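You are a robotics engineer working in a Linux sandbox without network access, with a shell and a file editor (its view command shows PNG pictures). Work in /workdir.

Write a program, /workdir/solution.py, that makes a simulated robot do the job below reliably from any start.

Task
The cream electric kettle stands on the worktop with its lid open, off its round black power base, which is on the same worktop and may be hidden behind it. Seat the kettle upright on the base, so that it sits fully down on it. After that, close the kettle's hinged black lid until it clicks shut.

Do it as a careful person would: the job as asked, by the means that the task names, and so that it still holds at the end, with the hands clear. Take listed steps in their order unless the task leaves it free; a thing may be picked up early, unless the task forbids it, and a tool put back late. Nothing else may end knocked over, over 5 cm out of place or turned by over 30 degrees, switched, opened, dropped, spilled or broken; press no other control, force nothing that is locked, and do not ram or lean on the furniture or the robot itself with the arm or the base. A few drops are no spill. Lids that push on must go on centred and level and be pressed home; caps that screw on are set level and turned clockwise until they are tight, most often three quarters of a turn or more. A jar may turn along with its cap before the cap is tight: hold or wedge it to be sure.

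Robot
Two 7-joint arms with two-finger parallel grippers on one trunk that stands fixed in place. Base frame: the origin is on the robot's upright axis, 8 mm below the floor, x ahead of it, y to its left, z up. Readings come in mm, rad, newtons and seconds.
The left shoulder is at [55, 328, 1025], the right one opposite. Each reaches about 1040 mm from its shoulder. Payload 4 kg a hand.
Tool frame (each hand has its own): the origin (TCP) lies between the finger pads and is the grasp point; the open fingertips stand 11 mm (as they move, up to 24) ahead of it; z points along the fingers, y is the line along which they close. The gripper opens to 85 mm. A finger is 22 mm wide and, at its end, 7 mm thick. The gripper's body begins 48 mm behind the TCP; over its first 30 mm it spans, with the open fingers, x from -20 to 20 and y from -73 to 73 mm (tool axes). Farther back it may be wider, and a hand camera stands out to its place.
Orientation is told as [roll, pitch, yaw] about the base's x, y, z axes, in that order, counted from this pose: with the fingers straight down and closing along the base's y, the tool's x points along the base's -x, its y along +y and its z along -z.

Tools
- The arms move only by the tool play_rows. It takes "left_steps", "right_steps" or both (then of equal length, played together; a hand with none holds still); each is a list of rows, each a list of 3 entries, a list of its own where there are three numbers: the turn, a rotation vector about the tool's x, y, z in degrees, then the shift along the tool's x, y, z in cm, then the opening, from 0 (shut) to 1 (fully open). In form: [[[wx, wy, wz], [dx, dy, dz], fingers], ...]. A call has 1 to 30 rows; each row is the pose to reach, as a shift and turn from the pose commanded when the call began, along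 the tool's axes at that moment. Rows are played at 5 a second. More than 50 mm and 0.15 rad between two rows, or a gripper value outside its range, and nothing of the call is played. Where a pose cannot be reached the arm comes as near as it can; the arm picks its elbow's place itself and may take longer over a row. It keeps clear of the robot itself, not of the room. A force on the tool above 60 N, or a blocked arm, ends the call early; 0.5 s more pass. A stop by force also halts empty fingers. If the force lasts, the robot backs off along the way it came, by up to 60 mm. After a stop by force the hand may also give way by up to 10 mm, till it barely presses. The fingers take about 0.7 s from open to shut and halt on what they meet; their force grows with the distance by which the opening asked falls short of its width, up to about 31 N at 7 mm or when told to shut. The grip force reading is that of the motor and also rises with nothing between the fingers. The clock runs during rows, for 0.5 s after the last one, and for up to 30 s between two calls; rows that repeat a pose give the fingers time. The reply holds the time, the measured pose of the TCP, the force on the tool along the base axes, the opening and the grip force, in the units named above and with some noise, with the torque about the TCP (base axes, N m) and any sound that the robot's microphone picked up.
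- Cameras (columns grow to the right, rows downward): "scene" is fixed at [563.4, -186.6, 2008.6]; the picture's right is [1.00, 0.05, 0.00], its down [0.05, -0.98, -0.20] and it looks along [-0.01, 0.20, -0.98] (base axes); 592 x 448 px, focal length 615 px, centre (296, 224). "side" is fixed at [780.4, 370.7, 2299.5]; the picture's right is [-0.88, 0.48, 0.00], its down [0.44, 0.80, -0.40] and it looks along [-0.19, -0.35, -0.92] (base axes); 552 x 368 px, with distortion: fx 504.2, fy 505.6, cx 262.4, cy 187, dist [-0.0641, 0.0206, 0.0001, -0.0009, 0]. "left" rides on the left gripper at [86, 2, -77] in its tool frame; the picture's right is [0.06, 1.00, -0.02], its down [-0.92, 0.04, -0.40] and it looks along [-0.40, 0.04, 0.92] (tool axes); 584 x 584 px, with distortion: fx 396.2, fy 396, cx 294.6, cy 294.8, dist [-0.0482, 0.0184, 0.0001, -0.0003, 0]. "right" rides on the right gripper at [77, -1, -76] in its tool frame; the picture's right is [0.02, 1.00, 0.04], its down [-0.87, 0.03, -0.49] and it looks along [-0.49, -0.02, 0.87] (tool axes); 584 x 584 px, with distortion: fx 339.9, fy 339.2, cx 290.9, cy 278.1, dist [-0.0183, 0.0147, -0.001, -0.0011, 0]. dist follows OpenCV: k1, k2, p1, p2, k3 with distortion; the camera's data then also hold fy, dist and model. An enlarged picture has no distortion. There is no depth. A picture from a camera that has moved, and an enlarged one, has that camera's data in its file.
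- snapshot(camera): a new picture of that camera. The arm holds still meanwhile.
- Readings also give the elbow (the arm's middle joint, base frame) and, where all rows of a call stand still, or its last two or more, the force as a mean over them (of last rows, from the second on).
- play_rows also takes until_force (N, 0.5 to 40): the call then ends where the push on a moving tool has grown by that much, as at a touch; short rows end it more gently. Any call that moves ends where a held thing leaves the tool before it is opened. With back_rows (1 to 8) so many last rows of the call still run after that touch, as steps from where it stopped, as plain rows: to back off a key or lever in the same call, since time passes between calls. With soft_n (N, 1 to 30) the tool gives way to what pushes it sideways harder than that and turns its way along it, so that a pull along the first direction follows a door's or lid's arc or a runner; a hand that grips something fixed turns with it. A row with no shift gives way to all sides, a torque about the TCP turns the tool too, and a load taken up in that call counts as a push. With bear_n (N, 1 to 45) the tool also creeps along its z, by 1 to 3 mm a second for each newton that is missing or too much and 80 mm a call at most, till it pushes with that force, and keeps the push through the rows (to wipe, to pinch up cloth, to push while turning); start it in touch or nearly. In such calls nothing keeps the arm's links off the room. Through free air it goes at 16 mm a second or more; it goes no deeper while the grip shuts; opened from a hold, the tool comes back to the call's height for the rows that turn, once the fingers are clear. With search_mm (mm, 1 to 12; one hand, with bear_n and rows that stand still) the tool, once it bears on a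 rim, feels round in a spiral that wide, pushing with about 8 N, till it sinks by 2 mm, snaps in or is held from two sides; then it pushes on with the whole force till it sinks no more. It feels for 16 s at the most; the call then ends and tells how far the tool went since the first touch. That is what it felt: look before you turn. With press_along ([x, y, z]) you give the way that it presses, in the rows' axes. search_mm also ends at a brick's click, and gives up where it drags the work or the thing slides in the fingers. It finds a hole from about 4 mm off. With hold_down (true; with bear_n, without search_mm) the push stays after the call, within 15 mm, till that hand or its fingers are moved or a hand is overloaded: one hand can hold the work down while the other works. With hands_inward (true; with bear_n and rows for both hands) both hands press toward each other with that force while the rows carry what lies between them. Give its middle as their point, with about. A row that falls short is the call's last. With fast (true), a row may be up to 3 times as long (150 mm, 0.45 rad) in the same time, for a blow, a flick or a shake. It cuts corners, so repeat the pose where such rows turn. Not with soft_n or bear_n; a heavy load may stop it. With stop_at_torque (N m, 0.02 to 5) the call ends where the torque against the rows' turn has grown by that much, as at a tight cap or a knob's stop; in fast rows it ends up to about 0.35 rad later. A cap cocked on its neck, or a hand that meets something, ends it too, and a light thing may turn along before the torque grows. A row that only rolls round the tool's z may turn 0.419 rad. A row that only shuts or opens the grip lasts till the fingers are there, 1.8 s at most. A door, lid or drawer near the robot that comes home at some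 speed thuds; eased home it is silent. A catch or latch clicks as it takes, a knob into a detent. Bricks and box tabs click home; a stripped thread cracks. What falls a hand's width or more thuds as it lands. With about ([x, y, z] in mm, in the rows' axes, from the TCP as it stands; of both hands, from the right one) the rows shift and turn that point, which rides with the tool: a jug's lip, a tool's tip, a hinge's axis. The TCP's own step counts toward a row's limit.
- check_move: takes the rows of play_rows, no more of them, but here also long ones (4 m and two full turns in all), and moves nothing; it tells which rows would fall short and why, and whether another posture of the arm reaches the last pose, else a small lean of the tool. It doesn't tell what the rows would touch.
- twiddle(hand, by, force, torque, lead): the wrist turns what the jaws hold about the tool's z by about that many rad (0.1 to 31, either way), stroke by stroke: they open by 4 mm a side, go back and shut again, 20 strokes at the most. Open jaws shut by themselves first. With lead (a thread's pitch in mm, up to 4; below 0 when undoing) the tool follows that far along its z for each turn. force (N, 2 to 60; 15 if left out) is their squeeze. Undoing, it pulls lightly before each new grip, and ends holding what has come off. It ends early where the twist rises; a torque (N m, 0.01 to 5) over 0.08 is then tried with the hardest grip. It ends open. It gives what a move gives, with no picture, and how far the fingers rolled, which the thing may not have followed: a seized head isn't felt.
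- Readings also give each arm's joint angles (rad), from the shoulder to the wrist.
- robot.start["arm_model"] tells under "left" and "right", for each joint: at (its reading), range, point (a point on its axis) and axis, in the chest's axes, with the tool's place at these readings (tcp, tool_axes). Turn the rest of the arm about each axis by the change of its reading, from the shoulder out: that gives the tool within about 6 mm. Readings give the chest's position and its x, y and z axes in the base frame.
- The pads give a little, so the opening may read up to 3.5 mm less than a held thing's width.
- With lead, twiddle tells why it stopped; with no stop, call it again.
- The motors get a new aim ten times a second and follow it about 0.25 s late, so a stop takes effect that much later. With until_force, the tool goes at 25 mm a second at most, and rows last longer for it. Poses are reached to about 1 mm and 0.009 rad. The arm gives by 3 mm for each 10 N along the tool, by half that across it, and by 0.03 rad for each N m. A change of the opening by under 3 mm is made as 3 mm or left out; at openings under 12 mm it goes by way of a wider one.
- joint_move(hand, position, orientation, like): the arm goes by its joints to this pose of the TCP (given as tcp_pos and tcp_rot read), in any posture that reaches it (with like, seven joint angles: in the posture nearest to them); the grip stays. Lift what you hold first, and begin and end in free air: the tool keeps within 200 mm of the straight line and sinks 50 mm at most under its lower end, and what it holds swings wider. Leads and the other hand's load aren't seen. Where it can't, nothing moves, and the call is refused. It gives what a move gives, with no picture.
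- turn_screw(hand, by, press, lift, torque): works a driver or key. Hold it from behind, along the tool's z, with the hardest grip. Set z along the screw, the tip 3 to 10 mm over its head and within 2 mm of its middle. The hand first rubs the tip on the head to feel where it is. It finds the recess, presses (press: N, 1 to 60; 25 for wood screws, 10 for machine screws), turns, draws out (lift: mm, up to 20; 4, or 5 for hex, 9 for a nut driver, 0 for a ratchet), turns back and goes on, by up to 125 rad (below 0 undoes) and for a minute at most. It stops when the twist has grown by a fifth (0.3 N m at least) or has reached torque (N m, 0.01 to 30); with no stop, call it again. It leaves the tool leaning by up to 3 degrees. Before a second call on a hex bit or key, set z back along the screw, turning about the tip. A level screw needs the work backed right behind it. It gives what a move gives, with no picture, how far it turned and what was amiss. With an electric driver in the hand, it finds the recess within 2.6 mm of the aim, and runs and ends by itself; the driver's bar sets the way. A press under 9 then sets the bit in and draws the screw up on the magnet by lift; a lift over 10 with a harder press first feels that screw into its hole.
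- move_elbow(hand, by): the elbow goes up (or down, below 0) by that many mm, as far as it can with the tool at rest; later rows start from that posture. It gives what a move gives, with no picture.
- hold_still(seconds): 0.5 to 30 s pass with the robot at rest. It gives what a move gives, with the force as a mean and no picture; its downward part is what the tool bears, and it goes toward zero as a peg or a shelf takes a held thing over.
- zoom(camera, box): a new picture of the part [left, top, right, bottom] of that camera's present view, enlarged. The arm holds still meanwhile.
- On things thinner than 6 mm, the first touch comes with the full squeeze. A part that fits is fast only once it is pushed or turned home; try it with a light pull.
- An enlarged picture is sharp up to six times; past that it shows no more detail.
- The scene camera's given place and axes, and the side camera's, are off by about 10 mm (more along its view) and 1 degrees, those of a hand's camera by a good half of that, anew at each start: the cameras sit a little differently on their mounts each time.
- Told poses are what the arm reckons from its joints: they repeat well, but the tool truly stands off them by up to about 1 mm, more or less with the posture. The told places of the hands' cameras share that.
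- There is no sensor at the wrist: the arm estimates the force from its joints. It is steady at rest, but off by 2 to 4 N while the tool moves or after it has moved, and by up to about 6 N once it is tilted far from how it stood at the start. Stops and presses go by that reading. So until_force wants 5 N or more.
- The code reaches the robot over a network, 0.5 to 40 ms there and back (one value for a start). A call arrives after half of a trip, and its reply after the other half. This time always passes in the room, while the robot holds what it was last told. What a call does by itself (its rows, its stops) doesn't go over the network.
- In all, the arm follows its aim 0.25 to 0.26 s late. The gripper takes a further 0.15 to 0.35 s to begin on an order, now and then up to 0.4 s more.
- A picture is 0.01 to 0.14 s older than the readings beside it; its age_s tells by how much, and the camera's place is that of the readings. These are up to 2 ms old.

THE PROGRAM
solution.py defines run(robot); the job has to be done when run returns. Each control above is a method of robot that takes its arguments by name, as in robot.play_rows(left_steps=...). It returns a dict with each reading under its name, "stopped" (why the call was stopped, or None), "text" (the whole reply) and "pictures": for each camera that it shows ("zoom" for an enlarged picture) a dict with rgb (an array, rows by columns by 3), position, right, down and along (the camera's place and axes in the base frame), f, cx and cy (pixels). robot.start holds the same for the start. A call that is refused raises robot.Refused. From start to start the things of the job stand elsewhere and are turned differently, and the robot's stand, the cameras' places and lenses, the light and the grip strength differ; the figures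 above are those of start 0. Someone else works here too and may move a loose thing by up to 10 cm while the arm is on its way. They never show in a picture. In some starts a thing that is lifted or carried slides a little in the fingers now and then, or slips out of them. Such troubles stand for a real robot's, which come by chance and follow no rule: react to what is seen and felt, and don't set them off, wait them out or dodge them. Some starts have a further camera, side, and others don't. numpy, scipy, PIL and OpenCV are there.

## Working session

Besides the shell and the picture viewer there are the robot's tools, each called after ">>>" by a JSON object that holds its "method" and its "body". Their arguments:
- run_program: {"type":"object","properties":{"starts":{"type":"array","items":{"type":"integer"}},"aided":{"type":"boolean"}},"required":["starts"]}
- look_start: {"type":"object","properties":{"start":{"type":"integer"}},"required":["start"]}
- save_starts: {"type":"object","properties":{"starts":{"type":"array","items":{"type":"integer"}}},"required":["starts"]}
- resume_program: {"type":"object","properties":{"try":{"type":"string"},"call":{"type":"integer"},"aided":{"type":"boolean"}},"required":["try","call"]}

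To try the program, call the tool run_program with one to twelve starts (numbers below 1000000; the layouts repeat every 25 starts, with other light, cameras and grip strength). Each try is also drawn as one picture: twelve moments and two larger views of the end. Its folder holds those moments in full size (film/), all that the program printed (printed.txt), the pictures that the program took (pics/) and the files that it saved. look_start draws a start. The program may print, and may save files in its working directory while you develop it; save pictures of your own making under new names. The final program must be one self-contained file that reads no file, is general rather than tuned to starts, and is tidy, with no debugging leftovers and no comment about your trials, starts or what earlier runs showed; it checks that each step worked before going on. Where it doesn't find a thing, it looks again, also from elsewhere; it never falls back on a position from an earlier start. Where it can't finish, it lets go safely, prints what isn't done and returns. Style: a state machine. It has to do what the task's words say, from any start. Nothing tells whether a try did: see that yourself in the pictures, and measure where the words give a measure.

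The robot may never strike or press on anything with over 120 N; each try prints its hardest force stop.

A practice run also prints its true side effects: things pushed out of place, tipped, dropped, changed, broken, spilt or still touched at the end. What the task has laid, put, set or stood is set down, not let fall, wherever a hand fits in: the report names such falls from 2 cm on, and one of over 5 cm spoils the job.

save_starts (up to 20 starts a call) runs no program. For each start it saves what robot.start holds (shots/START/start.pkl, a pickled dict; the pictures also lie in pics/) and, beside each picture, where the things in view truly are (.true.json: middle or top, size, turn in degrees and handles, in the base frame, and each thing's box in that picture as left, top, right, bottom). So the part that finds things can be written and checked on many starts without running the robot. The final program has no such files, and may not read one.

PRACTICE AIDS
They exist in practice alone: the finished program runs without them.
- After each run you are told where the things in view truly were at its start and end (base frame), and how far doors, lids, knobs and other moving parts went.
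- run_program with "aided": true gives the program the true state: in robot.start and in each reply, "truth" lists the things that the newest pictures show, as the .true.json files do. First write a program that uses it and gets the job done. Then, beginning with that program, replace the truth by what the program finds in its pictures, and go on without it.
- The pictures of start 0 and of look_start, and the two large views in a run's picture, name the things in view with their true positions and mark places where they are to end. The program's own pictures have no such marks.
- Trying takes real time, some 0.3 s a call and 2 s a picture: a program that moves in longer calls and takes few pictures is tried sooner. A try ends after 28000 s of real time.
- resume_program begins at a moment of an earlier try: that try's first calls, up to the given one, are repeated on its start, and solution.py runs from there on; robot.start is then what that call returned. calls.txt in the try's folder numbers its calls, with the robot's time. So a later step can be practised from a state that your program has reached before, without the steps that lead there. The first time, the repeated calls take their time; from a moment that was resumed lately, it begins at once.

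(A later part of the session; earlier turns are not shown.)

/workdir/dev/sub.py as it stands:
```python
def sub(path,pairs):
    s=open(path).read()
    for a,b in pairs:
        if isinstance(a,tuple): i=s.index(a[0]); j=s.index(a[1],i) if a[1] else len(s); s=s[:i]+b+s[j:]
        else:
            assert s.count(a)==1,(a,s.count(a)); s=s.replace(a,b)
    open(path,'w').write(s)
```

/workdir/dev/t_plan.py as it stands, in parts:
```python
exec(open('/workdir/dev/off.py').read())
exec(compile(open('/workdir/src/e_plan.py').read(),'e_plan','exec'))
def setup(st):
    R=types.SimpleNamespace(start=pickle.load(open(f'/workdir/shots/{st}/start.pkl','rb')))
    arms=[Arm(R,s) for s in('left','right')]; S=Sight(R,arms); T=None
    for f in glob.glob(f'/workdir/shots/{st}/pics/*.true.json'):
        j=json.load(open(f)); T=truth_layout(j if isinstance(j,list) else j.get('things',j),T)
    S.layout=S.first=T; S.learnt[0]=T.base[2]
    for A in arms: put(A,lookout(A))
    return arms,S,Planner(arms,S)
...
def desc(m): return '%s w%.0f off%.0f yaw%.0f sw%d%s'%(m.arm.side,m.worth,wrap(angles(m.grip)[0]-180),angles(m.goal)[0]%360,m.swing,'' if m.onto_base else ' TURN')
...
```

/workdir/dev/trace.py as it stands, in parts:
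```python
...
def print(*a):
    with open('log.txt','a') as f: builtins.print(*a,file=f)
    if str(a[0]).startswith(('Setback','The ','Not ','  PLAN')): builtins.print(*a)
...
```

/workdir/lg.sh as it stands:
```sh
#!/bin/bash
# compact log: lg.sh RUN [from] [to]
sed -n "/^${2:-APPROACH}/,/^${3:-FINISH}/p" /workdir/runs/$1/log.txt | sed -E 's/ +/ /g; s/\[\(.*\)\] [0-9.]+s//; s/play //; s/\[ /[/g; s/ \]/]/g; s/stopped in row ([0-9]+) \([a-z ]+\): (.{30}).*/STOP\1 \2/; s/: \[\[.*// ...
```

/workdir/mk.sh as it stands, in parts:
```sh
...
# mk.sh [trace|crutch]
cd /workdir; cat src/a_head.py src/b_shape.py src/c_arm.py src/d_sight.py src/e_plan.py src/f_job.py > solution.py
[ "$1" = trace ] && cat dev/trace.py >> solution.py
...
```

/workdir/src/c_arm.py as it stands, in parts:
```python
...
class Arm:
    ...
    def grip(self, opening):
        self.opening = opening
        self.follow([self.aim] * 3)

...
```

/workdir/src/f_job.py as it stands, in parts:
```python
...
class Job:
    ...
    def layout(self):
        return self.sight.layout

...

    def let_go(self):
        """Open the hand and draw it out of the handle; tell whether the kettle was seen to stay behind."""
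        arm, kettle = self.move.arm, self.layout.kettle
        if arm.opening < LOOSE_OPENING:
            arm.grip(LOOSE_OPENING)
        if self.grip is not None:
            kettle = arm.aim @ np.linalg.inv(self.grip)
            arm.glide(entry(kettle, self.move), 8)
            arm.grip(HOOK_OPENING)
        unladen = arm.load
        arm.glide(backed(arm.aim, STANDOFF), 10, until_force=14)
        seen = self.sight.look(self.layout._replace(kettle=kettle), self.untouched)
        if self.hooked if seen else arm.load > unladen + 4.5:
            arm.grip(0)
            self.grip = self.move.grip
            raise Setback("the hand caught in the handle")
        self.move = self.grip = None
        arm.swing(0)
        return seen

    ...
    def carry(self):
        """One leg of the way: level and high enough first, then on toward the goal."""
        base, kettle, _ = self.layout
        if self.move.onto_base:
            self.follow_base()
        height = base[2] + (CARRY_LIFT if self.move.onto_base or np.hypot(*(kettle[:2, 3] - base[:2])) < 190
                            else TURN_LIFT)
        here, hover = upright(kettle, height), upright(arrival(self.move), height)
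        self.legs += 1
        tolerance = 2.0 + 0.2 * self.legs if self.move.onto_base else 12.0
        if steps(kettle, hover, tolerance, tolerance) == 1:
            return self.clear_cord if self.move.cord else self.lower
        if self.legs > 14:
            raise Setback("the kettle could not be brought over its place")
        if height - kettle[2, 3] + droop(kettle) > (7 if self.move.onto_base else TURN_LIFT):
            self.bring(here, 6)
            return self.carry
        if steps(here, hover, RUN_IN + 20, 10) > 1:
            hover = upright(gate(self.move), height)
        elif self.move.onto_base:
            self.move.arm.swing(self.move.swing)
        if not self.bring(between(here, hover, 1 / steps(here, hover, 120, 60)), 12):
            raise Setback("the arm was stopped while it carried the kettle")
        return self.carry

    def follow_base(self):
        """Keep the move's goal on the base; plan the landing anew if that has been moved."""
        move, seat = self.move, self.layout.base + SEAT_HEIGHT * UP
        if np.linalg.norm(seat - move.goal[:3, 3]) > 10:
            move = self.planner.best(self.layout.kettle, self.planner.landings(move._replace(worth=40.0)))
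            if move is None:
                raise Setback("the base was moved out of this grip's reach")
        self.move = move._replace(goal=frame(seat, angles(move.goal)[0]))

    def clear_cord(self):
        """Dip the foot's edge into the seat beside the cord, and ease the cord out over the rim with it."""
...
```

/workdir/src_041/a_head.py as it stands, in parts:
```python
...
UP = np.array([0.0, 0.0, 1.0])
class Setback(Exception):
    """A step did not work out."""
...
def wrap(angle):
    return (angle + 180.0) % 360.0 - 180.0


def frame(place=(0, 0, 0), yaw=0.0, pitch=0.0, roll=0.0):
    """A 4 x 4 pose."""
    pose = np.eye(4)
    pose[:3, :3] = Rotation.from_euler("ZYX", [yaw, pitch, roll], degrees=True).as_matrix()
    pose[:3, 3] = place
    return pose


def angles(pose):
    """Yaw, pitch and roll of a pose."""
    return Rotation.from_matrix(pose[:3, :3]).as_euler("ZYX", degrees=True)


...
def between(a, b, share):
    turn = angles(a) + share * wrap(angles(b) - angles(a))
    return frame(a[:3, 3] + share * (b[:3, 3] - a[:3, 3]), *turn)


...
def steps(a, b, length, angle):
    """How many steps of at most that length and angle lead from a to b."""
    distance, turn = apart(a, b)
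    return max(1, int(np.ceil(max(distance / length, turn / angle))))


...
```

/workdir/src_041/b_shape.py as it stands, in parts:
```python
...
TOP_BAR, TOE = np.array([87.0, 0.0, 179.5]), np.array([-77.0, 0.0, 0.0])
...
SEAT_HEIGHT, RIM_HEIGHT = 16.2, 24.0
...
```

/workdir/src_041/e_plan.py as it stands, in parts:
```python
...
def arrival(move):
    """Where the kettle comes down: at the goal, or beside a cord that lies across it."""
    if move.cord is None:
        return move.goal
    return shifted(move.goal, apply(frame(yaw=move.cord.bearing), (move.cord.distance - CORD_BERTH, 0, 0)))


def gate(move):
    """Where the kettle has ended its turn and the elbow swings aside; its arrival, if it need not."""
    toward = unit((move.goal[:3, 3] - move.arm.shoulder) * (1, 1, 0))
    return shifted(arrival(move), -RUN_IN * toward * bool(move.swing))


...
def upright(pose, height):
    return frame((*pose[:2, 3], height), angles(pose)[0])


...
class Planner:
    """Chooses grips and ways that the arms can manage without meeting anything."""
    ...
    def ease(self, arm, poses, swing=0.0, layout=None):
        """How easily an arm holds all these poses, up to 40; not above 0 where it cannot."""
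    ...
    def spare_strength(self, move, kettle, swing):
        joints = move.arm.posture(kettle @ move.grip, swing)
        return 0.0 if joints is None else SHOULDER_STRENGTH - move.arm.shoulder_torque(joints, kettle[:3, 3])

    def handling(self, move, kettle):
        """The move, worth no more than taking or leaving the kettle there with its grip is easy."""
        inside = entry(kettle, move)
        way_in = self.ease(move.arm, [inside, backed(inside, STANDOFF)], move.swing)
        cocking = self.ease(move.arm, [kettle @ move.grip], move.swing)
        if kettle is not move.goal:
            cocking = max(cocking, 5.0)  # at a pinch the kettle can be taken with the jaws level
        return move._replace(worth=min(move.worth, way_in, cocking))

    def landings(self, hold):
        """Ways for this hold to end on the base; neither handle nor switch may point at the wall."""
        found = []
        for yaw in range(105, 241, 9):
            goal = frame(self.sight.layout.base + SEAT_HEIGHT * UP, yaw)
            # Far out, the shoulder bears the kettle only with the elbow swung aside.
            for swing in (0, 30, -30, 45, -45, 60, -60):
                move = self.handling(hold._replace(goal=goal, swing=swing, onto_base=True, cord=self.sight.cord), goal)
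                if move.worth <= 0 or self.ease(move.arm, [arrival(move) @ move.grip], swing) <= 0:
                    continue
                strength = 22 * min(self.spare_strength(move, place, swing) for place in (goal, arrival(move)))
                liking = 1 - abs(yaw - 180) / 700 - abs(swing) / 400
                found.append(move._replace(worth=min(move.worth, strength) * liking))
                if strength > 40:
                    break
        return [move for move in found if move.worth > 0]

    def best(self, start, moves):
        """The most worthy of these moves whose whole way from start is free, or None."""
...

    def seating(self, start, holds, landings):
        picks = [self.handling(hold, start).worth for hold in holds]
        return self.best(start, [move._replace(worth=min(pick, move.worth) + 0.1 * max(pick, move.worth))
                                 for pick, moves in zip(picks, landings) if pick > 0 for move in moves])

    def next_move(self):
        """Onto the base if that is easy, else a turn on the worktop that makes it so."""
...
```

```bash
cd /workdir && export OMP_NUM_THREADS=1 && rm -rf src_052 && cp -r src src_052 && python3 - <<'EOF'
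exec(open('dev/sub.py').read())
sub('src/e_plan.py',[
("""    def handling(self, move, kettle):""","""    def margin(self, move):
        \"\"\"How easily the arm bears the kettle where the move ends; not above 0 where it cannot.\"\"\"
        places = move.goal, arrival(move)
        if move.worth <= 0 or self.ease(move.arm, [place @ move.grip for place in places], move.swing) <= 0:
            return 0.0
        return 22 * min(self.spare_strength(move, place, move.swing) for place in places)

    def handling(self, move, kettle):"""),
("""                if move.worth <= 0 or self.ease(move.arm, [arrival(move) @ move.grip], swing) <= 0:
                    continue
                strength = 22 * min(self.spare_strength(move, place, swing) for place in (goal, arrival(move)))
                liking = 1 - abs(yaw - 180) / 700 - abs(swing) / 400
                found.append(move._replace(worth=min(move.worth, strength) * liking))
                if strength > 40:
""","""                margin, liking = self.margin(move), 1 - abs(yaw - 180) / 700 - abs(swing) / 400
                found.append(move._replace(worth=min(move.worth, margin) * liking))
                if margin > 40:
"""),
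("""    def seating(self, start, holds, landings):""","""    def new_landing(self, move, grip):
        \"\"\"Another end for a move under way, for a kettle that now lies in the hand with this grip.\"\"\"
        landings = [landing for landing in self.landings(move._replace(worth=40.0, grip=grip))
                    if self.handling(landing._replace(grip=move.grip), landing.goal).worth > 0]
        landing = self.best(self.sight.layout.kettle, landings)
        if landing is None:
            raise Setback("the base is out of reach as the kettle lies in the hand")
        return landing._replace(grip=move.grip)

    def seating(self, start, holds, landings):"""),
])
sub('src/f_job.py',[
("""        if self.move.onto_base:
            self.follow_base()
""","""        self.keep_course()
"""),
("2.0 + 0.2 * self.legs","2.0 + 0.15 * self.legs"),
("self.legs > 14","self.legs > 18"),
("steps(here, hover, 120, 60)","steps(here, hover, 70, 45)"),
('''    def follow_base(self):
        """Keep the move's goal on the base; plan the landing anew if that has been moved."""
        move, seat = self.move, self.layout.base + SEAT_HEIGHT * UP
        if np.linalg.norm(seat - move.goal[:3, 3]) > 10:
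            move = self.planner.best(self.layout.kettle, self.planner.landings(move._replace(worth=40.0)))
            if move is None:
                raise Setback("the base was moved out of this grip's reach")
        self.move = move._replace(goal=frame(seat, angles(move.goal)[0]))

''',''),
('''    def let_go(self):''','''    def keep_course(self):
        """Keep the move's goal on the base; plan anew if that was moved or the kettle has swivelled awkwardly."""
        move, seat = self.move, self.layout.base + SEAT_HEIGHT * UP
        swivel = abs(wrap(angles(self.grip)[0] - angles(move.grip)[0]))
        awkward = swivel > 6 and self.planner.margin(move._replace(grip=self.grip)) <= 0
        if awkward or (move.onto_base and np.linalg.norm(seat - move.goal[:3, 3]) > 10):
            move = self.planner.new_landing(move, self.grip)
        if move.onto_base:
            self.move = move._replace(goal=frame(seat, angles(move.goal)[0]))

    def let_go(self):'''),
])
EOF
cat >> dev/trace.py <<'EOF'
_newl=Planner.new_landing
def new_landing(s,move,grip):
    print('  PLAN anew, swivel %.0f'%wrap(angles(grip)[0]-angles(move.grip)[0])); m=_newl(s,move,grip); print('  PLAN %.1f yaw %.0f swing %d'%(m.worth,angles(m.goal)[0],m.swing)); return m
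Planner.new_landing=new_landing
EOF
./mk.sh trace; cat dev/t_plan.py | cut -c1-240; cat dev/t_swiv.py | head -12 | cut -c1-200; ls shots | tr '\n' ' '
```

```text
1386 solution.py
exec(open('/workdir/dev/off.py').read())
exec(compile(open('/workdir/src/e_plan.py').read(),'e_plan','exec'))
def setup(st):
    R=types.SimpleNamespace(start=pickle.load(open(f'/workdir/shots/{st}/start.pkl','rb')))
    arms=[Arm(R,s) for s in('left','right')]; S=Sight(R,arms); T=None
    for f in glob.glob(f'/workdir/shots/{st}/pics/*.true.json'):
        j=json.load(open(f)); T=truth_layout(j if isinstance(j,list) else j.get('things',j),T)
    S.layout=S.first=T; S.learnt[0]=T.base[2]
    for A in arms: put(A,lookout(A))
    return arms,S,Planner(arms,S)
def put(A,pose,swing=0,w=None):
    A.reply=dict(A.reply); A.aim=pose; A.reply[A.side+'_joint angles']=A.posture(pose,swing)
    if w is not None: A.reply[A.side+'_grip_width']=w
def desc(m): return '%s w%.0f off%.0f yaw%.0f sw%d%s'%(m.arm.side,m.worth,wrap(angles(m.grip)[0]-180),angles(m.goal)[0]%360,m.swing,'' if m.onto_base else ' TURN')
def simulate(arms,S,P):
    out=[]
    def go(A,goal,w):
        for B in arms:
            if B is not A and steps(B.aim,lookout(B),3,2)>1: P.route(B,lookout(B)); put(B,lookout(B))
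        A.reply[A.side+'_grip_width']=w; out.append('(%d hops)'%len(P.route(A,goal))); put(A,goal)
    try:
        for i in range(3):
            m=P.next_move(); out.append(desc(m)); go(m.arm,backed(entry(S.layout.kettle,m),STANDOFF),50)
            S.layout=S.layout._replace(kettle=m.goal); put(m.arm,backed(entry(m.goal,m),STANDOFF),0)
            if m.onto_base: break
        else: raise Setback('loop')
        k=S.layout.kettle
        A,(a,b)=P.stroke([[k @ frame((x, 0, 245), 180 + o, p) @ frame((-15, 0, 0)) for x in (135, 25)] for o in range(-90, 91, 15) for p in (10, 25)])
        out.append('tip %s %.0f/%.0f'%(A.side,wrap(angles(a)[0]-angles(k)[0]-180),angles(a)[1])); go(A,a,0); put(A,shifted(between(a,b,.8),35*UP)); S.layout=S.layout._replace(lid=3.)
        kn=apply(frames(S.layout)[LID],(KNOB_MIDDLE,0,29))
        A,(a,b)=P.stroke([[frame(kn+h*UP,y,p)@frame((-8,0,11)) for h in(35,-7)] for y in range(-90,46,15) for p in (5,15,25)])
        out.append('press %s %.0f/%.0f'%(A.side,*angles(a)[:2])); go(A,a,0); go(A,lookout(A),0)
    except Setback as e: out.append('FAIL '+str(e))
    return ' '.join(out)
if __name__=='__main__':
  for st in map(int,sys.argv[1:]):
    arms,S,P=setup(st); t=time.time()
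    for n in (1,2,3,0,1,2):
        for A in arms: P.route(A,lookout(A,n)); put(A,lookout(A,n))
    print(st,simulate(arms,S,P),'%.0fs'%(time.time()-t),flush=True)
__name__='x'
exec(open('/workdir/dev/t_plan.py').read())
def strokes(base,c):
    side=np.sign(wrap(c.bearing-25)); root=apply(frame(base,c.bearing+side*np.degrees(np.arccos(c.distance/78))),(78,0,0))
    turn=frame(root,-side*24)@frame(-root)
    for b in (75,90,105,120):
        spot=apply(frame(base,b),(76,0,26)); goal=apply(turn,spot)
        for yaw in range(-70,1,10):
            for pitch in (30,40,50):
                    yield (b,yaw,pitch),[frame(p,yaw,pitch)@frame((-24,0,0)) for p in (spot+45*UP,spot,goal)]
for st in map(int,sys.argv[1:]):
  for c in (Cord(120,24,.5),Cord(300,24,.5)):
0 1 10 11 12 13 14 15 16 17 18 19 2 20 21 22 23 24 3 4 458388 5 6 7 772748 8 9 
```

```bash
cd /workdir && export OMP_NUM_THREADS=1 && cat > dev/t_anew.py <<'EOF'
__name__='x'
exec(open('/workdir/dev/t_plan.py').read())
for st in map(int,sys.argv[1:]):
    arms,S,P=setup(st); out=[]
    for i in range(2):
        m=P.next_move(); out.append(desc(m)); start=S.layout.kettle
        S.layout=S.layout._replace(kettle=upright(between(start,gate(m),0.5),start[2,3]+30)); r=[]
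        for sw in (-20,-10,10,20):
            g=frame(TOP_BAR,sw)@frame(-TOP_BAR)@m.grip
            if P.margin(m._replace(grip=g))>0: r.append('.'); continue
            try: n=P.new_landing(m,g); r.append('%.0f/%d/w%.0f'%(angles(n.goal)[0]%360,n.swing,n.worth))
            except Setback: r.append('X')
        out.append('['+' '.join(r)+']'); S.layout=S.layout._replace(kettle=m.goal)
        if m.onto_base: break
    print(st,' '.join(out),flush=True)
EOF
(python3 dev/t_anew.py $(seq 0 12) > /tmp/a.txt 2>&1 &); python3 dev/t_anew.py $(seq 13 24) > /tmp/b.txt 2>&1; sleep 10; cat /tmp/a.txt /tmp/b.txt
```

```text
0 left w34 off-70 yaw177 sw0 [204/0/w39 . . .]
1 left w23 off94 yaw105 sw60 [. . X X]
2 left w29 off82 yaw105 sw45 [. . . X]
3 left w13 off104 yaw75 sw0 TURN [. . . .] right w29 off70 yaw123 sw-60 [. . . X]
4 left w38 off-82 yaw195 sw0 [204/-30/w36 . . .]
5 right w25 off94 yaw114 sw30 [123/-30/w34 . 105/-45/w31 X]
6 left w29 off-94 yaw204 sw0 [231/-30/w34 240/0/w37 . .]
7 right w40 off70 yaw141 sw0 [. . 105/0/w35 X]
8 left w41 off-70 yaw186 sw0 [195/-30/w36 . . .]
9 left w8 off110 yaw90 sw0 TURN [. . . .] right w36 off70 yaw132 sw30 [. . 123/-30/w34 114/-45/w32]
10 left w41 off-70 yaw195 sw0 [204/-30/w36 . . .]
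11 left w28 off-94 yaw213 sw0 [231/-30/w34 . . .]
12 left w39 off-70 yaw186 sw-30 [222/-30/w35 204/-30/w36 . .]
13 left w27 off94 yaw105 sw0 [. . . X]
14 left w17 off94 yaw90 sw0 TURN [. . . .] right w34 off70 yaw123 sw-45 [. . . 114/-60/w30]
15 left w24 off82 yaw105 sw30 [. . . X]
16 left w21 off82 yaw90 sw0 TURN [. . . .] right w35 off70 yaw132 sw-45 [. . 123/-60/w31 105/-60/w23]
17 left w39 off70 yaw132 sw0 [. . . 123/30/w34]
18 left w15 off94 yaw105 sw45 [. . 105/60/w5 X]
19 left w36 off82 yaw141 sw0 [. . 132/0/w37 114/0/w36]
20 left w36 off82 yaw123 sw0 [. . . 105/30/w33]
21 left w40 off70 yaw141 sw0 [. . . 114/0/w36]
22 left w36 off82 yaw123 sw0 [. . . 114/30/w33]
23 right w40 off-70 yaw204 sw0 [. . . .]
24 left w20 off94 yaw105 sw60 [. . X X]
```

>>> {"method": "run_program", "body": {"starts": [608238,458388,772748,102,3,18], "aided": true}}

```text
start 608238: the program ran to its end; ended at 268 s after 205 calls; force stops 0; side effects: none; picture: runs/054_start608238/film.png
truly, at the start (base frame, mm): kettle middle [651.0, 84.0, 1017.0], turned 1.0 degrees; kettle base top [891.0, 67.0, 936.0], turned -172.0 degrees; kettle lid middle [673.0, 85.0, 1176.0], turned to 82.0 degrees (shut 0.0, open 82.0); towel warmer door middle [694.0, -361.0, 1118.0], turned to 0.0 degrees (shut 0.0, open 110.0); sponge middle [523.0, 265.0, 936.0]; dish cloth middle [850.0, -354.0, 1260.0], its own corners [[710.0, -224.0, 1261.0], [719.0, -484.0, 1261.0], [981.0, -479.0, 1260.0], [973.0, -219.0, 1262.0]], 100% lying open; top right counter drawer middle [713.0, -387.0, 797.0], slid to 0.0 (shut 0.0, open 475.0); kettle switch middle [677.0, -12.0, 941.0], turned to -0.0 degrees (shut 0.0, open 14.0)
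truly, at the end (base frame, mm): kettle middle [887.0, 100.0, 1033.0], turned 106.0 degrees; kettle base top [891.0, 71.0, 936.0], turned -175.0 degrees; kettle lid middle [894.0, 73.0, 1134.0], turned to -0.0 degrees (shut 0.0, open 82.0); towel warmer door middle [694.0, -361.0, 1118.0], turned to 0.0 degrees (shut 0.0, open 110.0); sponge middle [523.0, 265.0, 936.0]; dish cloth middle [850.0, -354.0, 1260.0], its own corners [[710.0, -224.0, 1261.0], [719.0, -484.0, 1261.0], [981.0, -479.0, 1260.0], [973.0, -219.0, 1262.0]], 100% lying open
truly, parts that move: kettle lid turns from 0 (shut) to 82 (open) degrees: 82 at the start, -0 to 82 on the way, -0 at the end; towel warmer door turns from 0 (shut) to 110 (open) degrees: 0 at the start, 0 to 0 on the way, 0 at the end; top right counter drawer slides from 0 (shut) to 475 (open) mm: 0 at the start, 0 to 0 on the way, 0 at the end; kettle switch turns from 0 (shut) to 14 (open) degrees: -0 at the start, -0 to -0 on the way, 0 at the end; soap dispenser pump slides from 0 (shut) to 13 (open) mm: -0 at the start, -0 to -0 on the way, -0 at the end; tap lever turns from 0 (shut) to 40 (open) degrees: 0 at the start, 0 to 0 on the way, 0 at the end; tap spout turns from 0 (shut) to 60 (open) degrees: 0 at the start, 0 to 0 on the way, 0 at the end
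  PLAN cord 120 45 0.53
  PLAN 24.7 left offset 94 from [619.8  85.  919.4] 1 to [891.6  68.7 935.6] 105 swing 30 2.0s
  PLAN 24.8 left offset 94 from [572.9 103.9 919.4] 1 to [891.5  68.6 935.6] 105 swing 30 2.2s
The kettle is seated on its base.
The lid is shut.

start 458388: the program ran to its end; ended at 805 s after 552 calls; force stops 0; side effects: none; picture: runs/054_start458388/film.png
truly, at the start (base frame, mm): kettle middle [651.0, 84.0, 1017.0], turned 1.0 degrees; kettle base top [891.0, 67.0, 936.0], turned -172.0 degrees; kettle lid middle [673.0, 85.0, 1176.0], turned to 82.0 degrees (shut 0.0, open 82.0); towel warmer door middle [694.0, -361.0, 1118.0], turned to 0.0 degrees (shut 0.0, open 110.0); sponge middle [523.0, 265.0, 936.0]; dish cloth middle [850.0, -354.0, 1260.0], its own corners [[710.0, -224.0, 1261.0], [719.0, -484.0, 1261.0], [981.0, -479.0, 1260.0], [973.0, -219.0, 1262.0]], 100% lying open; top right counter drawer middle [713.0, -387.0, 797.0], slid to 0.0 (shut 0.0, open 475.0); kettle switch middle [677.0, -12.0, 941.0], turned to -0.0 degrees (shut 0.0, open 14.0)
truly, at the end (base frame, mm): kettle middle [876.0, 90.0, 1033.0], turned 132.0 degrees; kettle base top [893.0, 69.0, 936.0], turned -174.0 degrees; kettle lid middle [895.0, 68.0, 1134.0], turned to -0.0 degrees (shut 0.0, open 82.0); towel warmer door middle [694.0, -361.0, 1118.0], turned to 0.0 degrees (shut 0.0, open 110.0); sponge middle [523.0, 265.0, 936.0]; dish cloth middle [850.0, -354.0, 1260.0], its own corners [[710.0, -224.0, 1261.0], [719.0, -484.0, 1261.0], [981.0, -479.0, 1260.0], [973.0, -219.0, 1262.0]], 100% lying open
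truly, parts that move: kettle lid turns from 0 (shut) to 82 (open) degrees: 82 at the start, -0 to 82 on the way, -0 at the end; towel warmer door turns from 0 (shut) to 110 (open) degrees: 0 at the start, 0 to 0 on the way, 0 at the end; top right counter drawer slides from 0 (shut) to 475 (open) mm: 0 at the start, 0 to 0 on the way, 0 at the end; kettle switch turns from 0 (shut) to 14 (open) degrees: -0 at the start, -0 to 0.1 on the way, 0 at the end; soap dispenser pump slides from 0 (shut) to 13 (open) mm: -0 at the start, -0 to -0 on the way, -0 at the end; tap lever turns from 0 (shut) to 40 (open) degrees: 0 at the start, 0 to 0 on the way, 0 at the end; tap spout turns from 0 (shut) to 60 (open) degrees: 0 at the start, 0 to 0 on the way, 0 at the end
  PLAN cord 124 36 0.53
  PLAN 23.6 left offset 94 from [620.   83.1 918.4] 1 to [891.5  65.6 934.6] 105 swing 45 2.2s
Setback in carry: the kettle could not be brought over its place
Setback in recover: the hand caught in the handle
  PLAN cord 120 36 0.61
  PLAN 23.8 left offset 94 from [679.4 154.1 919.3] 22 to [890.8  65.5 934.5] 105 swing 45 2.0s
  PLAN anew, swivel 15
Setback in carry: the base is out of reach as the kettle lies in the hand
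  PLAN cord 116 39 0.63
  PLAN 36.3 left offset 70 from [672.9  77.5 918.9] 64 to [893.5  64.6 934.3] 132 swing 30 2.2s
  PLAN anew, swivel 15
  PLAN 31.7 yaw 114 swing 45
Setback in carry: the kettle slid too far in the hand
  PLAN cord 124 39 0.64
  PLAN 36.3 left offset 70 from [673.6  80.6 918.9] 81 to [893.5  64.8 934.1] 132 swing 30 2.5s
The kettle is seated on its base.
The lid is shut.

start 772748: the program ran to its end; ended at 241 s after 157 calls; force stops 0; side effects: none; picture: runs/054_start772748/film.png
truly, at the start (base frame, mm): kettle middle [581.0, -120.0, 1011.0], turned -145.0 degrees; kettle base top [833.0, -145.0, 929.0], turned -7.0 degrees; kettle lid middle [564.0, -133.0, 1169.0], turned to 82.0 degrees (shut 0.0, open 82.0); towel warmer door middle [613.0, -531.0, 1112.0], turned to 0.0 degrees (shut 0.0, open 110.0); sponge middle [581.0, 118.0, 929.0]; kettle switch middle [506.0, -55.0, 935.0], turned to -0.0 degrees (shut 0.0, open 14.0)
truly, at the end (base frame, mm): kettle middle [804.0, -158.0, 1027.0], turned -156.0 degrees; kettle base top [833.0, -145.0, 929.0], turned -7.0 degrees; kettle lid middle [830.0, -147.0, 1128.0], turned to -0.0 degrees (shut 0.0, open 82.0); towel warmer door middle [613.0, -531.0, 1112.0], turned to 0.0 degrees (shut 0.0, open 110.0); sponge middle [581.0, 118.0, 929.0]; dish cloth middle [769.0, -550.0, 1254.0], its own corners [[652.0, -399.0, 1254.0], [618.0, -657.0, 1254.0], [878.0, -695.0, 1254.0], [912.0, -437.0, 1256.0]], 100% lying open
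truly, parts that move: kettle lid turns from 0 (shut) to 82 (open) degrees: 82 at the start, -0 to 82 on the way, -0 at the end; towel warmer door turns from 0 (shut) to 110 (open) degrees: 0 at the start, 0 to 0 on the way, 0 at the end; kettle switch turns from 0 (shut) to 14 (open) degrees: -0 at the start, -0 to -0 on the way, 0 at the end; soap dispenser pump slides from 0 (shut) to 13 (open) mm: -0 at the start, -0 to -0 on the way, -0 at the end
  PLAN cord 12 48 0.16
  PLAN 40.5 right offset -70 from [ 606.5 -101.1  912.7] -145 to [ 832.7 -144.9  928.9] -156 swing 0 1.8s
The kettle is seated on its base.
The lid is shut.

start 102: the program ran to its end; ended at 263 s after 185 calls; force stops 0; side effects: none; picture: runs/054_start102/film.png
truly, at the start (base frame, mm): kettle middle [649.0, 4.0, 1012.0], turned 9.0 degrees; kettle base top [943.0, 23.0, 930.0], turned -59.0 degrees; kettle lid middle [671.0, 7.0, 1170.0], turned to 82.0 degrees (shut 0.0, open 82.0); towel warmer door middle [704.0, -411.0, 1113.0], turned to 0.0 degrees (shut 0.0, open 110.0); sponge middle [517.0, 217.0, 930.0]; towel warmer switch middle [716.0, -560.0, 948.0], turned to -7.0 degrees (shut -7.0, open 7.0); kettle switch middle [687.0, -88.0, 936.0], turned to -0.0 degrees (shut 0.0, open 14.0); dish cloth middle [860.0, -399.0, 1254.0], its own corners [[716.0, -274.0, 1255.0], [733.0, -534.0, 1255.0], [995.0, -520.0, 1255.0], [978.0, -261.0, 1257.0]], 100% lying open; top right counter drawer middle [724.0, -437.0, 792.0], slid to 0.0 (shut 0.0, open 475.0)
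truly, at the end (base frame, mm): kettle middle [930.0, 51.0, 1028.0], turned 114.0 degrees; kettle base top [943.0, 23.0, 930.0], turned -59.0 degrees; kettle lid middle [941.0, 25.0, 1128.0], turned to -0.0 degrees (shut 0.0, open 82.0); towel warmer door middle [704.0, -411.0, 1113.0], turned to 0.0 degrees (shut 0.0, open 110.0); sponge middle [517.0, 217.0, 930.0]; dish cloth middle [860.0, -399.0, 1254.0], its own corners [[716.0, -274.0, 1255.0], [733.0, -534.0, 1255.0], [995.0, -520.0, 1255.0], [978.0, -261.0, 1257.0]], 100% lying open
truly, parts that move: kettle lid turns from 0 (shut) to 82 (open) degrees: 82 at the start, -0 to 82 on the way, -0 at the end; towel warmer door turns from 0 (shut) to 110 (open) degrees: 0 at the start, 0 to 0 on the way, 0 at the end; towel warmer switch turns from -7 (shut) to 7 (open) degrees: -7 at the start, -7 to -7 on the way, -7 at the end; kettle switch turns from 0 (shut) to 14 (open) degrees: -0 at the start, -0 to -0 on the way, 0 at the end; top right counter drawer slides from 0 (shut) to 475 (open) mm: 0 at the start, 0 to 0 on the way, 0 at the end; tap spout turns from 0 (shut) to 60 (open) degrees: 0 at the start, 0 to 0 on the way, 0 at the end; soap dispenser pump slides from 0 (shut) to 12 (open) mm: -0 at the start, -0 to -0 on the way, -0 at the end; tap lever turns from 0 (shut) to 40 (open) degrees: 0 at the start, 0 to 0 on the way, 0 at the end
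  PLAN cord 20 51 0.22
  PLAN 28.0 left offset 82 from [617.6  -0.5 913.1] 9 to [942.7  24.  929.3] 114 swing 45 2.2s
The kettle is seated on its base.
The lid is shut.

start 3: the program ran to its end; ended at 342 s after 249 calls; force stops 0; side effects: none; picture: runs/054_start3/film.png
truly, at the start (base frame, mm): kettle middle [672.0, -66.0, 998.0], turned -5.0 degrees; kettle base top [978.0, -108.0, 917.0], turned 71.0 degrees; kettle lid middle [693.0, -67.0, 1157.0], turned to 82.0 degrees (shut 0.0, open 82.0); towel warmer door middle [658.0, -477.0, 1099.0], turned to 0.0 degrees (shut 0.0, open 110.0); sponge middle [622.0, 172.0, 917.0]; kettle switch middle [687.0, -164.0, 922.0], turned to -0.0 degrees (shut 0.0, open 14.0); towel warmer switch middle [642.0, -625.0, 934.0], turned to -7.0 degrees (shut -7.0, open 7.0)
truly, at the end (base frame, mm): kettle middle [960.0, -81.0, 1014.0], turned 123.0 degrees; kettle base top [978.0, -108.0, 917.0], turned 71.0 degrees; kettle lid middle [975.0, -105.0, 1115.0], turned to -0.0 degrees (shut 0.0, open 82.0); towel warmer door middle [658.0, -477.0, 1099.0], turned to 0.0 degrees (shut 0.0, open 110.0); sponge middle [622.0, 172.0, 917.0]; dish cloth middle [814.0, -495.0, 1241.0], its own corners [[696.0, -344.0, 1242.0], [664.0, -603.0, 1242.0], [924.0, -639.0, 1241.0], [957.0, -381.0, 1243.0]], 100% lying open
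truly, parts that move: kettle lid turns from 0 (shut) to 82 (open) degrees: 82 at the start, -0 to 82 on the way, -0 at the end; towel warmer door turns from 0 (shut) to 110 (open) degrees: 0 at the start, 0 to 0 on the way, 0 at the end; kettle switch turns from 0 (shut) to 14 (open) degrees: -0 at the start, -0 to -0 on the way, 0 at the end; towel warmer switch turns from -7 (shut) to 7 (open) degrees: -7 at the start, -7 to -7 on the way, -7 at the end; soap dispenser pump slides from 0 (shut) to 13 (open) mm: -0 at the start, -0 to -0 on the way, -0 at the end
  PLAN cord 232 63 0.17
  PLAN 12.9 left offset 104 from [639.9 -63.7 899.1] -5 to [640.2 -64.1 899.1] 75 swing 0 1.8s
  PLAN 6.9 left offset 110 from [ 666.8 -114.3  899.2] -7 to [640.2 -64.1 899.2] 75 swing 0 1.7s
  PLAN 29.2 right offset 70 from [641.9 -63.6 899.1] 75 to [ 978.  -108.7  915.5] 123 swing -60 1.6s
The kettle is seated on its base.
The lid is shut.

start 18: the program ran to its end; ended at 267 s after 186 calls; force stops 0; side effects: none; picture: runs/054_start18/film.png
truly, at the start (base frame, mm): kettle middle [658.0, 0.0, 1013.0], turned -3.0 degrees; kettle base top [898.0, -24.0, 931.0], turned 154.0 degrees; kettle lid middle [680.0, 0.0, 1171.0], turned to 82.0 degrees (shut 0.0, open 82.0); towel warmer door middle [672.0, -436.0, 1114.0], turned to 0.0 degrees (shut 0.0, open 110.0); towel warmer switch middle [665.0, -585.0, 949.0], turned to -7.0 degrees (shut -7.0, open 7.0); kettle switch middle [678.0, -97.0, 937.0], turned to -0.0 degrees (shut 0.0, open 14.0); sponge middle [651.0, 209.0, 931.0]; dish cloth middle [828.0, -443.0, 1255.0], its own corners [[701.0, -301.0, 1256.0], [685.0, -561.0, 1256.0], [948.0, -580.0, 1256.0], [963.0, -320.0, 1258.0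]], 100% lying open; top right counter drawer middle [689.0, -464.0, 793.0], slid to 0.0 (shut 0.0, open 475.0)
truly, at the end (base frame, mm): kettle middle [889.0, 6.0, 1029.0], turned 105.0 degrees; kettle base top [898.0, -24.0, 931.0], turned 154.0 degrees; kettle lid middle [896.0, -21.0, 1129.0], turned to -0.0 degrees (shut 0.0, open 82.0); towel warmer door middle [672.0, -436.0, 1114.0], turned to 0.0 degrees (shut 0.0, open 110.0); sponge middle [651.0, 209.0, 931.0]; dish cloth middle [828.0, -443.0, 1255.0], its own corners [[701.0, -301.0, 1256.0], [685.0, -561.0, 1256.0], [948.0, -580.0, 1256.0], [963.0, -320.0, 1258.0]], 100% lying open
truly, parts that move: kettle lid turns from 0 (shut) to 82 (open) degrees: 82 at the start, -0 to 82 on the way, -0 at the end; towel warmer door turns from 0 (shut) to 110 (open) degrees: 0 at the start, 0 to 0 on the way, 0 at the end; towel warmer switch turns from -7 (shut) to 7 (open) degrees: -7 at the start, -7 to -7 on the way, -7 at the end; kettle switch turns from 0 (shut) to 14 (open) degrees: -0 at the start, -0 to -0 on the way, 0 at the end; top right counter drawer slides from 0 (shut) to 475 (open) mm: 0 at the start, 0 to 0 on the way, 0 at the end; soap dispenser pump slides from 0 (shut) to 14 (open) mm: -0 at the start, -0 to -0 on the way, -0 at the end; tap spout turns from 0 (shut) to 60 (open) degrees: 0 at the start, 0 to 0 on the way, 0 at the end; tap lever turns from 0 (shut) to 40 (open) degrees: 0 at the start, 0 to 0 on the way, 0 at the end
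  PLAN cord 336 39 0.17
  PLAN 15.5 left offset 94 from [626.    2.1 913.6] -3 to [897.6 -23.8 929.8] 105 swing 45 2.0s
  PLAN 23.8 left offset 94 from [573.7  40.6 913.7] -2 to [897.6 -23.7 929.9] 105 swing 45 2.0s
The kettle is seated on its base.
The lid is shut.
```

```bash
cd /workdir && cat dev/lg.sh && dev/lg.sh 054_start458388 LIFT 90
```

```text
#!/bin/bash
# lg.sh RUN FROM N
awk "/$2/{p=1} /TIP_LID|RECOVER/{if(p)exit} p" /workdir/runs/$1/log.txt | sed -E 's/\[\([0-9, ()]*\]//; s/ERR base [^k]*ket \[[^]]*\] yaw [-0-9.]+//; s/True x1 +[0-9.]+s//; s/lid [0-9./]+//; s/(w [0-9.]+) [0-9.]+ \[[^]]*\]/\1/' | cut -c1-150 | head -$3
LIFT
    play left 167.2 [707.3, 88.1, 1109.4] F [2.3, 2.8, -9.6] w 29.1    
  look 7   lean 0.6/1  byaw 98.0 [891.  67.] off [-274.    15.4   13. ]
CARRY
    play left 169.4 [706.3, 88.4, 1132.5] F [4.0, 2.8, -1.5] w 28.8    
  look 8   lean 14.1/14  byaw 98.0 [891.  67.] off [-239.7   18.6   18.9]
CARRY
    play left 172.0 [726.1, 88.9, 1134.3] F [2.6, 1.7, -3.7] w 28.8   OOR 
  look 9   lean 8.5/9  byaw 98.0 [891.  67.] off [-238.6   17.4   26.4]
CARRY
    play left 174.0 [727.0, 89.5, 1134.8] F [3.0, 3.1, -10.2] w 28.8   OOR 
  look 10   lean 8.5/9  byaw 98.0 [891.  67.] off [-237.8   18.1   27.2]
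CARRY
    play left 176.1 [726.9, 89.5, 1134.7] F [3.0, 3.0, -10.2] w 28.8   OOR 
  look 11   lean 8.5/9  byaw 98.0 [891.  67.] off [-237.8   18.1   27.1]
CARRY
    play left 178.1 [726.9, 89.5, 1134.7] F [3.1, 3.0, -10.2] w 28.8   OOR 
  look 12   lean 8.5/9  byaw 98.0 [891.  67.] off [-237.9   18.1   27.1]
CARRY
    play left 180.1 [727.2, 89.6, 1136.0] F [2.4, 2.7, -9.9] w 28.8   OOR 
  look 13   lean 8.5/9  byaw 98.0 [891.  67.] off [-237.5   18.1   28.5]
CARRY
    play left 182.1 [727.2, 89.6, 1136.1] F [2.3, 2.6, -9.9] w 28.8   OOR 
  look 14   lean 8.5/9  byaw 98.0 [891.  67.] off [-237.5   18.1   28.5]
CARRY
    play left 184.1 [727.7, 89.5, 1136.5] F [2.4, 3.4, -9.8] w 28.8   OOR 
  look 15   lean 8.4/8  byaw 98.0 [891.  67.] off [-237.1   16.5   29.2]
CARRY
    play left 186.2 [728.0, 89.6, 1136.7] F [2.8, 2.6, -10.8] w 28.8   OOR 
  look 16   lean 8.4/8  byaw 98.0 [891.  67.] off [-237.    17.    29.4]
CARRY
    play left 188.2 [728.0, 89.6, 1136.7] F [2.7, 2.6, -10.8] w 28.8   OOR 
  look 17   lean 8.4/8  byaw 98.0 [891.  67.] off [-237.    17.    29.5]
CARRY
    play left 190.2 [728.4, 89.7, 1136.9] F [2.0, 2.4, -10.8] w 28.8   OOR 
  look 18   lean 8.4/8  byaw 98.0 [891.  67.] off [-236.7   17.    29.7]
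CARRY
    play left 192.1 [728.8, 89.8, 1137.5] F [2.3, 2.7, -10.3] w 28.8   OOR 
  look 19   lean 8.4/8  byaw 98.0 [891.  67.] off [-236.2   17.1   30.1]
CARRY
    play left 193.9 [728.8, 89.8, 1137.5] F [2.4, 2.7, -10.3] w 28.8   OOR 
  look 20   lean 8.4/8  byaw 98.0 [891.  67.] off [-236.3   17.1   30.1]
CARRY
    play left 195.8 [728.9, 89.9, 1138.2] F [3.6, 3.5, -10.4] w 28.8   OOR 
  look 21   lean 8.3/8  byaw 98.0 [891.  67.] off [-236.    16.    31.2]
CARRY
    play left 197.8 [728.9, 89.8, 1138.0] F [4.0, 3.2, -10.3] w 28.8   OOR 
  look 22   lean 8.3/8  byaw 98.0 [891.  67.] off [-236.1   15.7   31.1]
CARRY
    play left 199.8 [729.3, 89.9, 1138.2] F [3.6, 3.0, -10.2] w 28.8   OOR 
  look 23   lean 8.3/8  byaw 98.0 [891.  67.] off [-235.7   15.8   31.3]
CARRY
    play left 201.8 [729.3, 89.9, 1138.2] F [3.5, 3.0, -10.2] w 28.8   OOR 
  look 24   lean 8.3/8  byaw 98.0 [891.  67.] off [-235.7   15.8   31.4]
CARRY
    play left 203.8 [729.8, 90.1, 1138.3] F [2.4, 2.5, -10.7] w 28.8   OOR 
  look 25   lean 8.3/8  byaw 98.0 [891.  67.] off [-235.4   15.8   31.6]
CARRY
Setback in carry: the kettle could not be brought over its place
```

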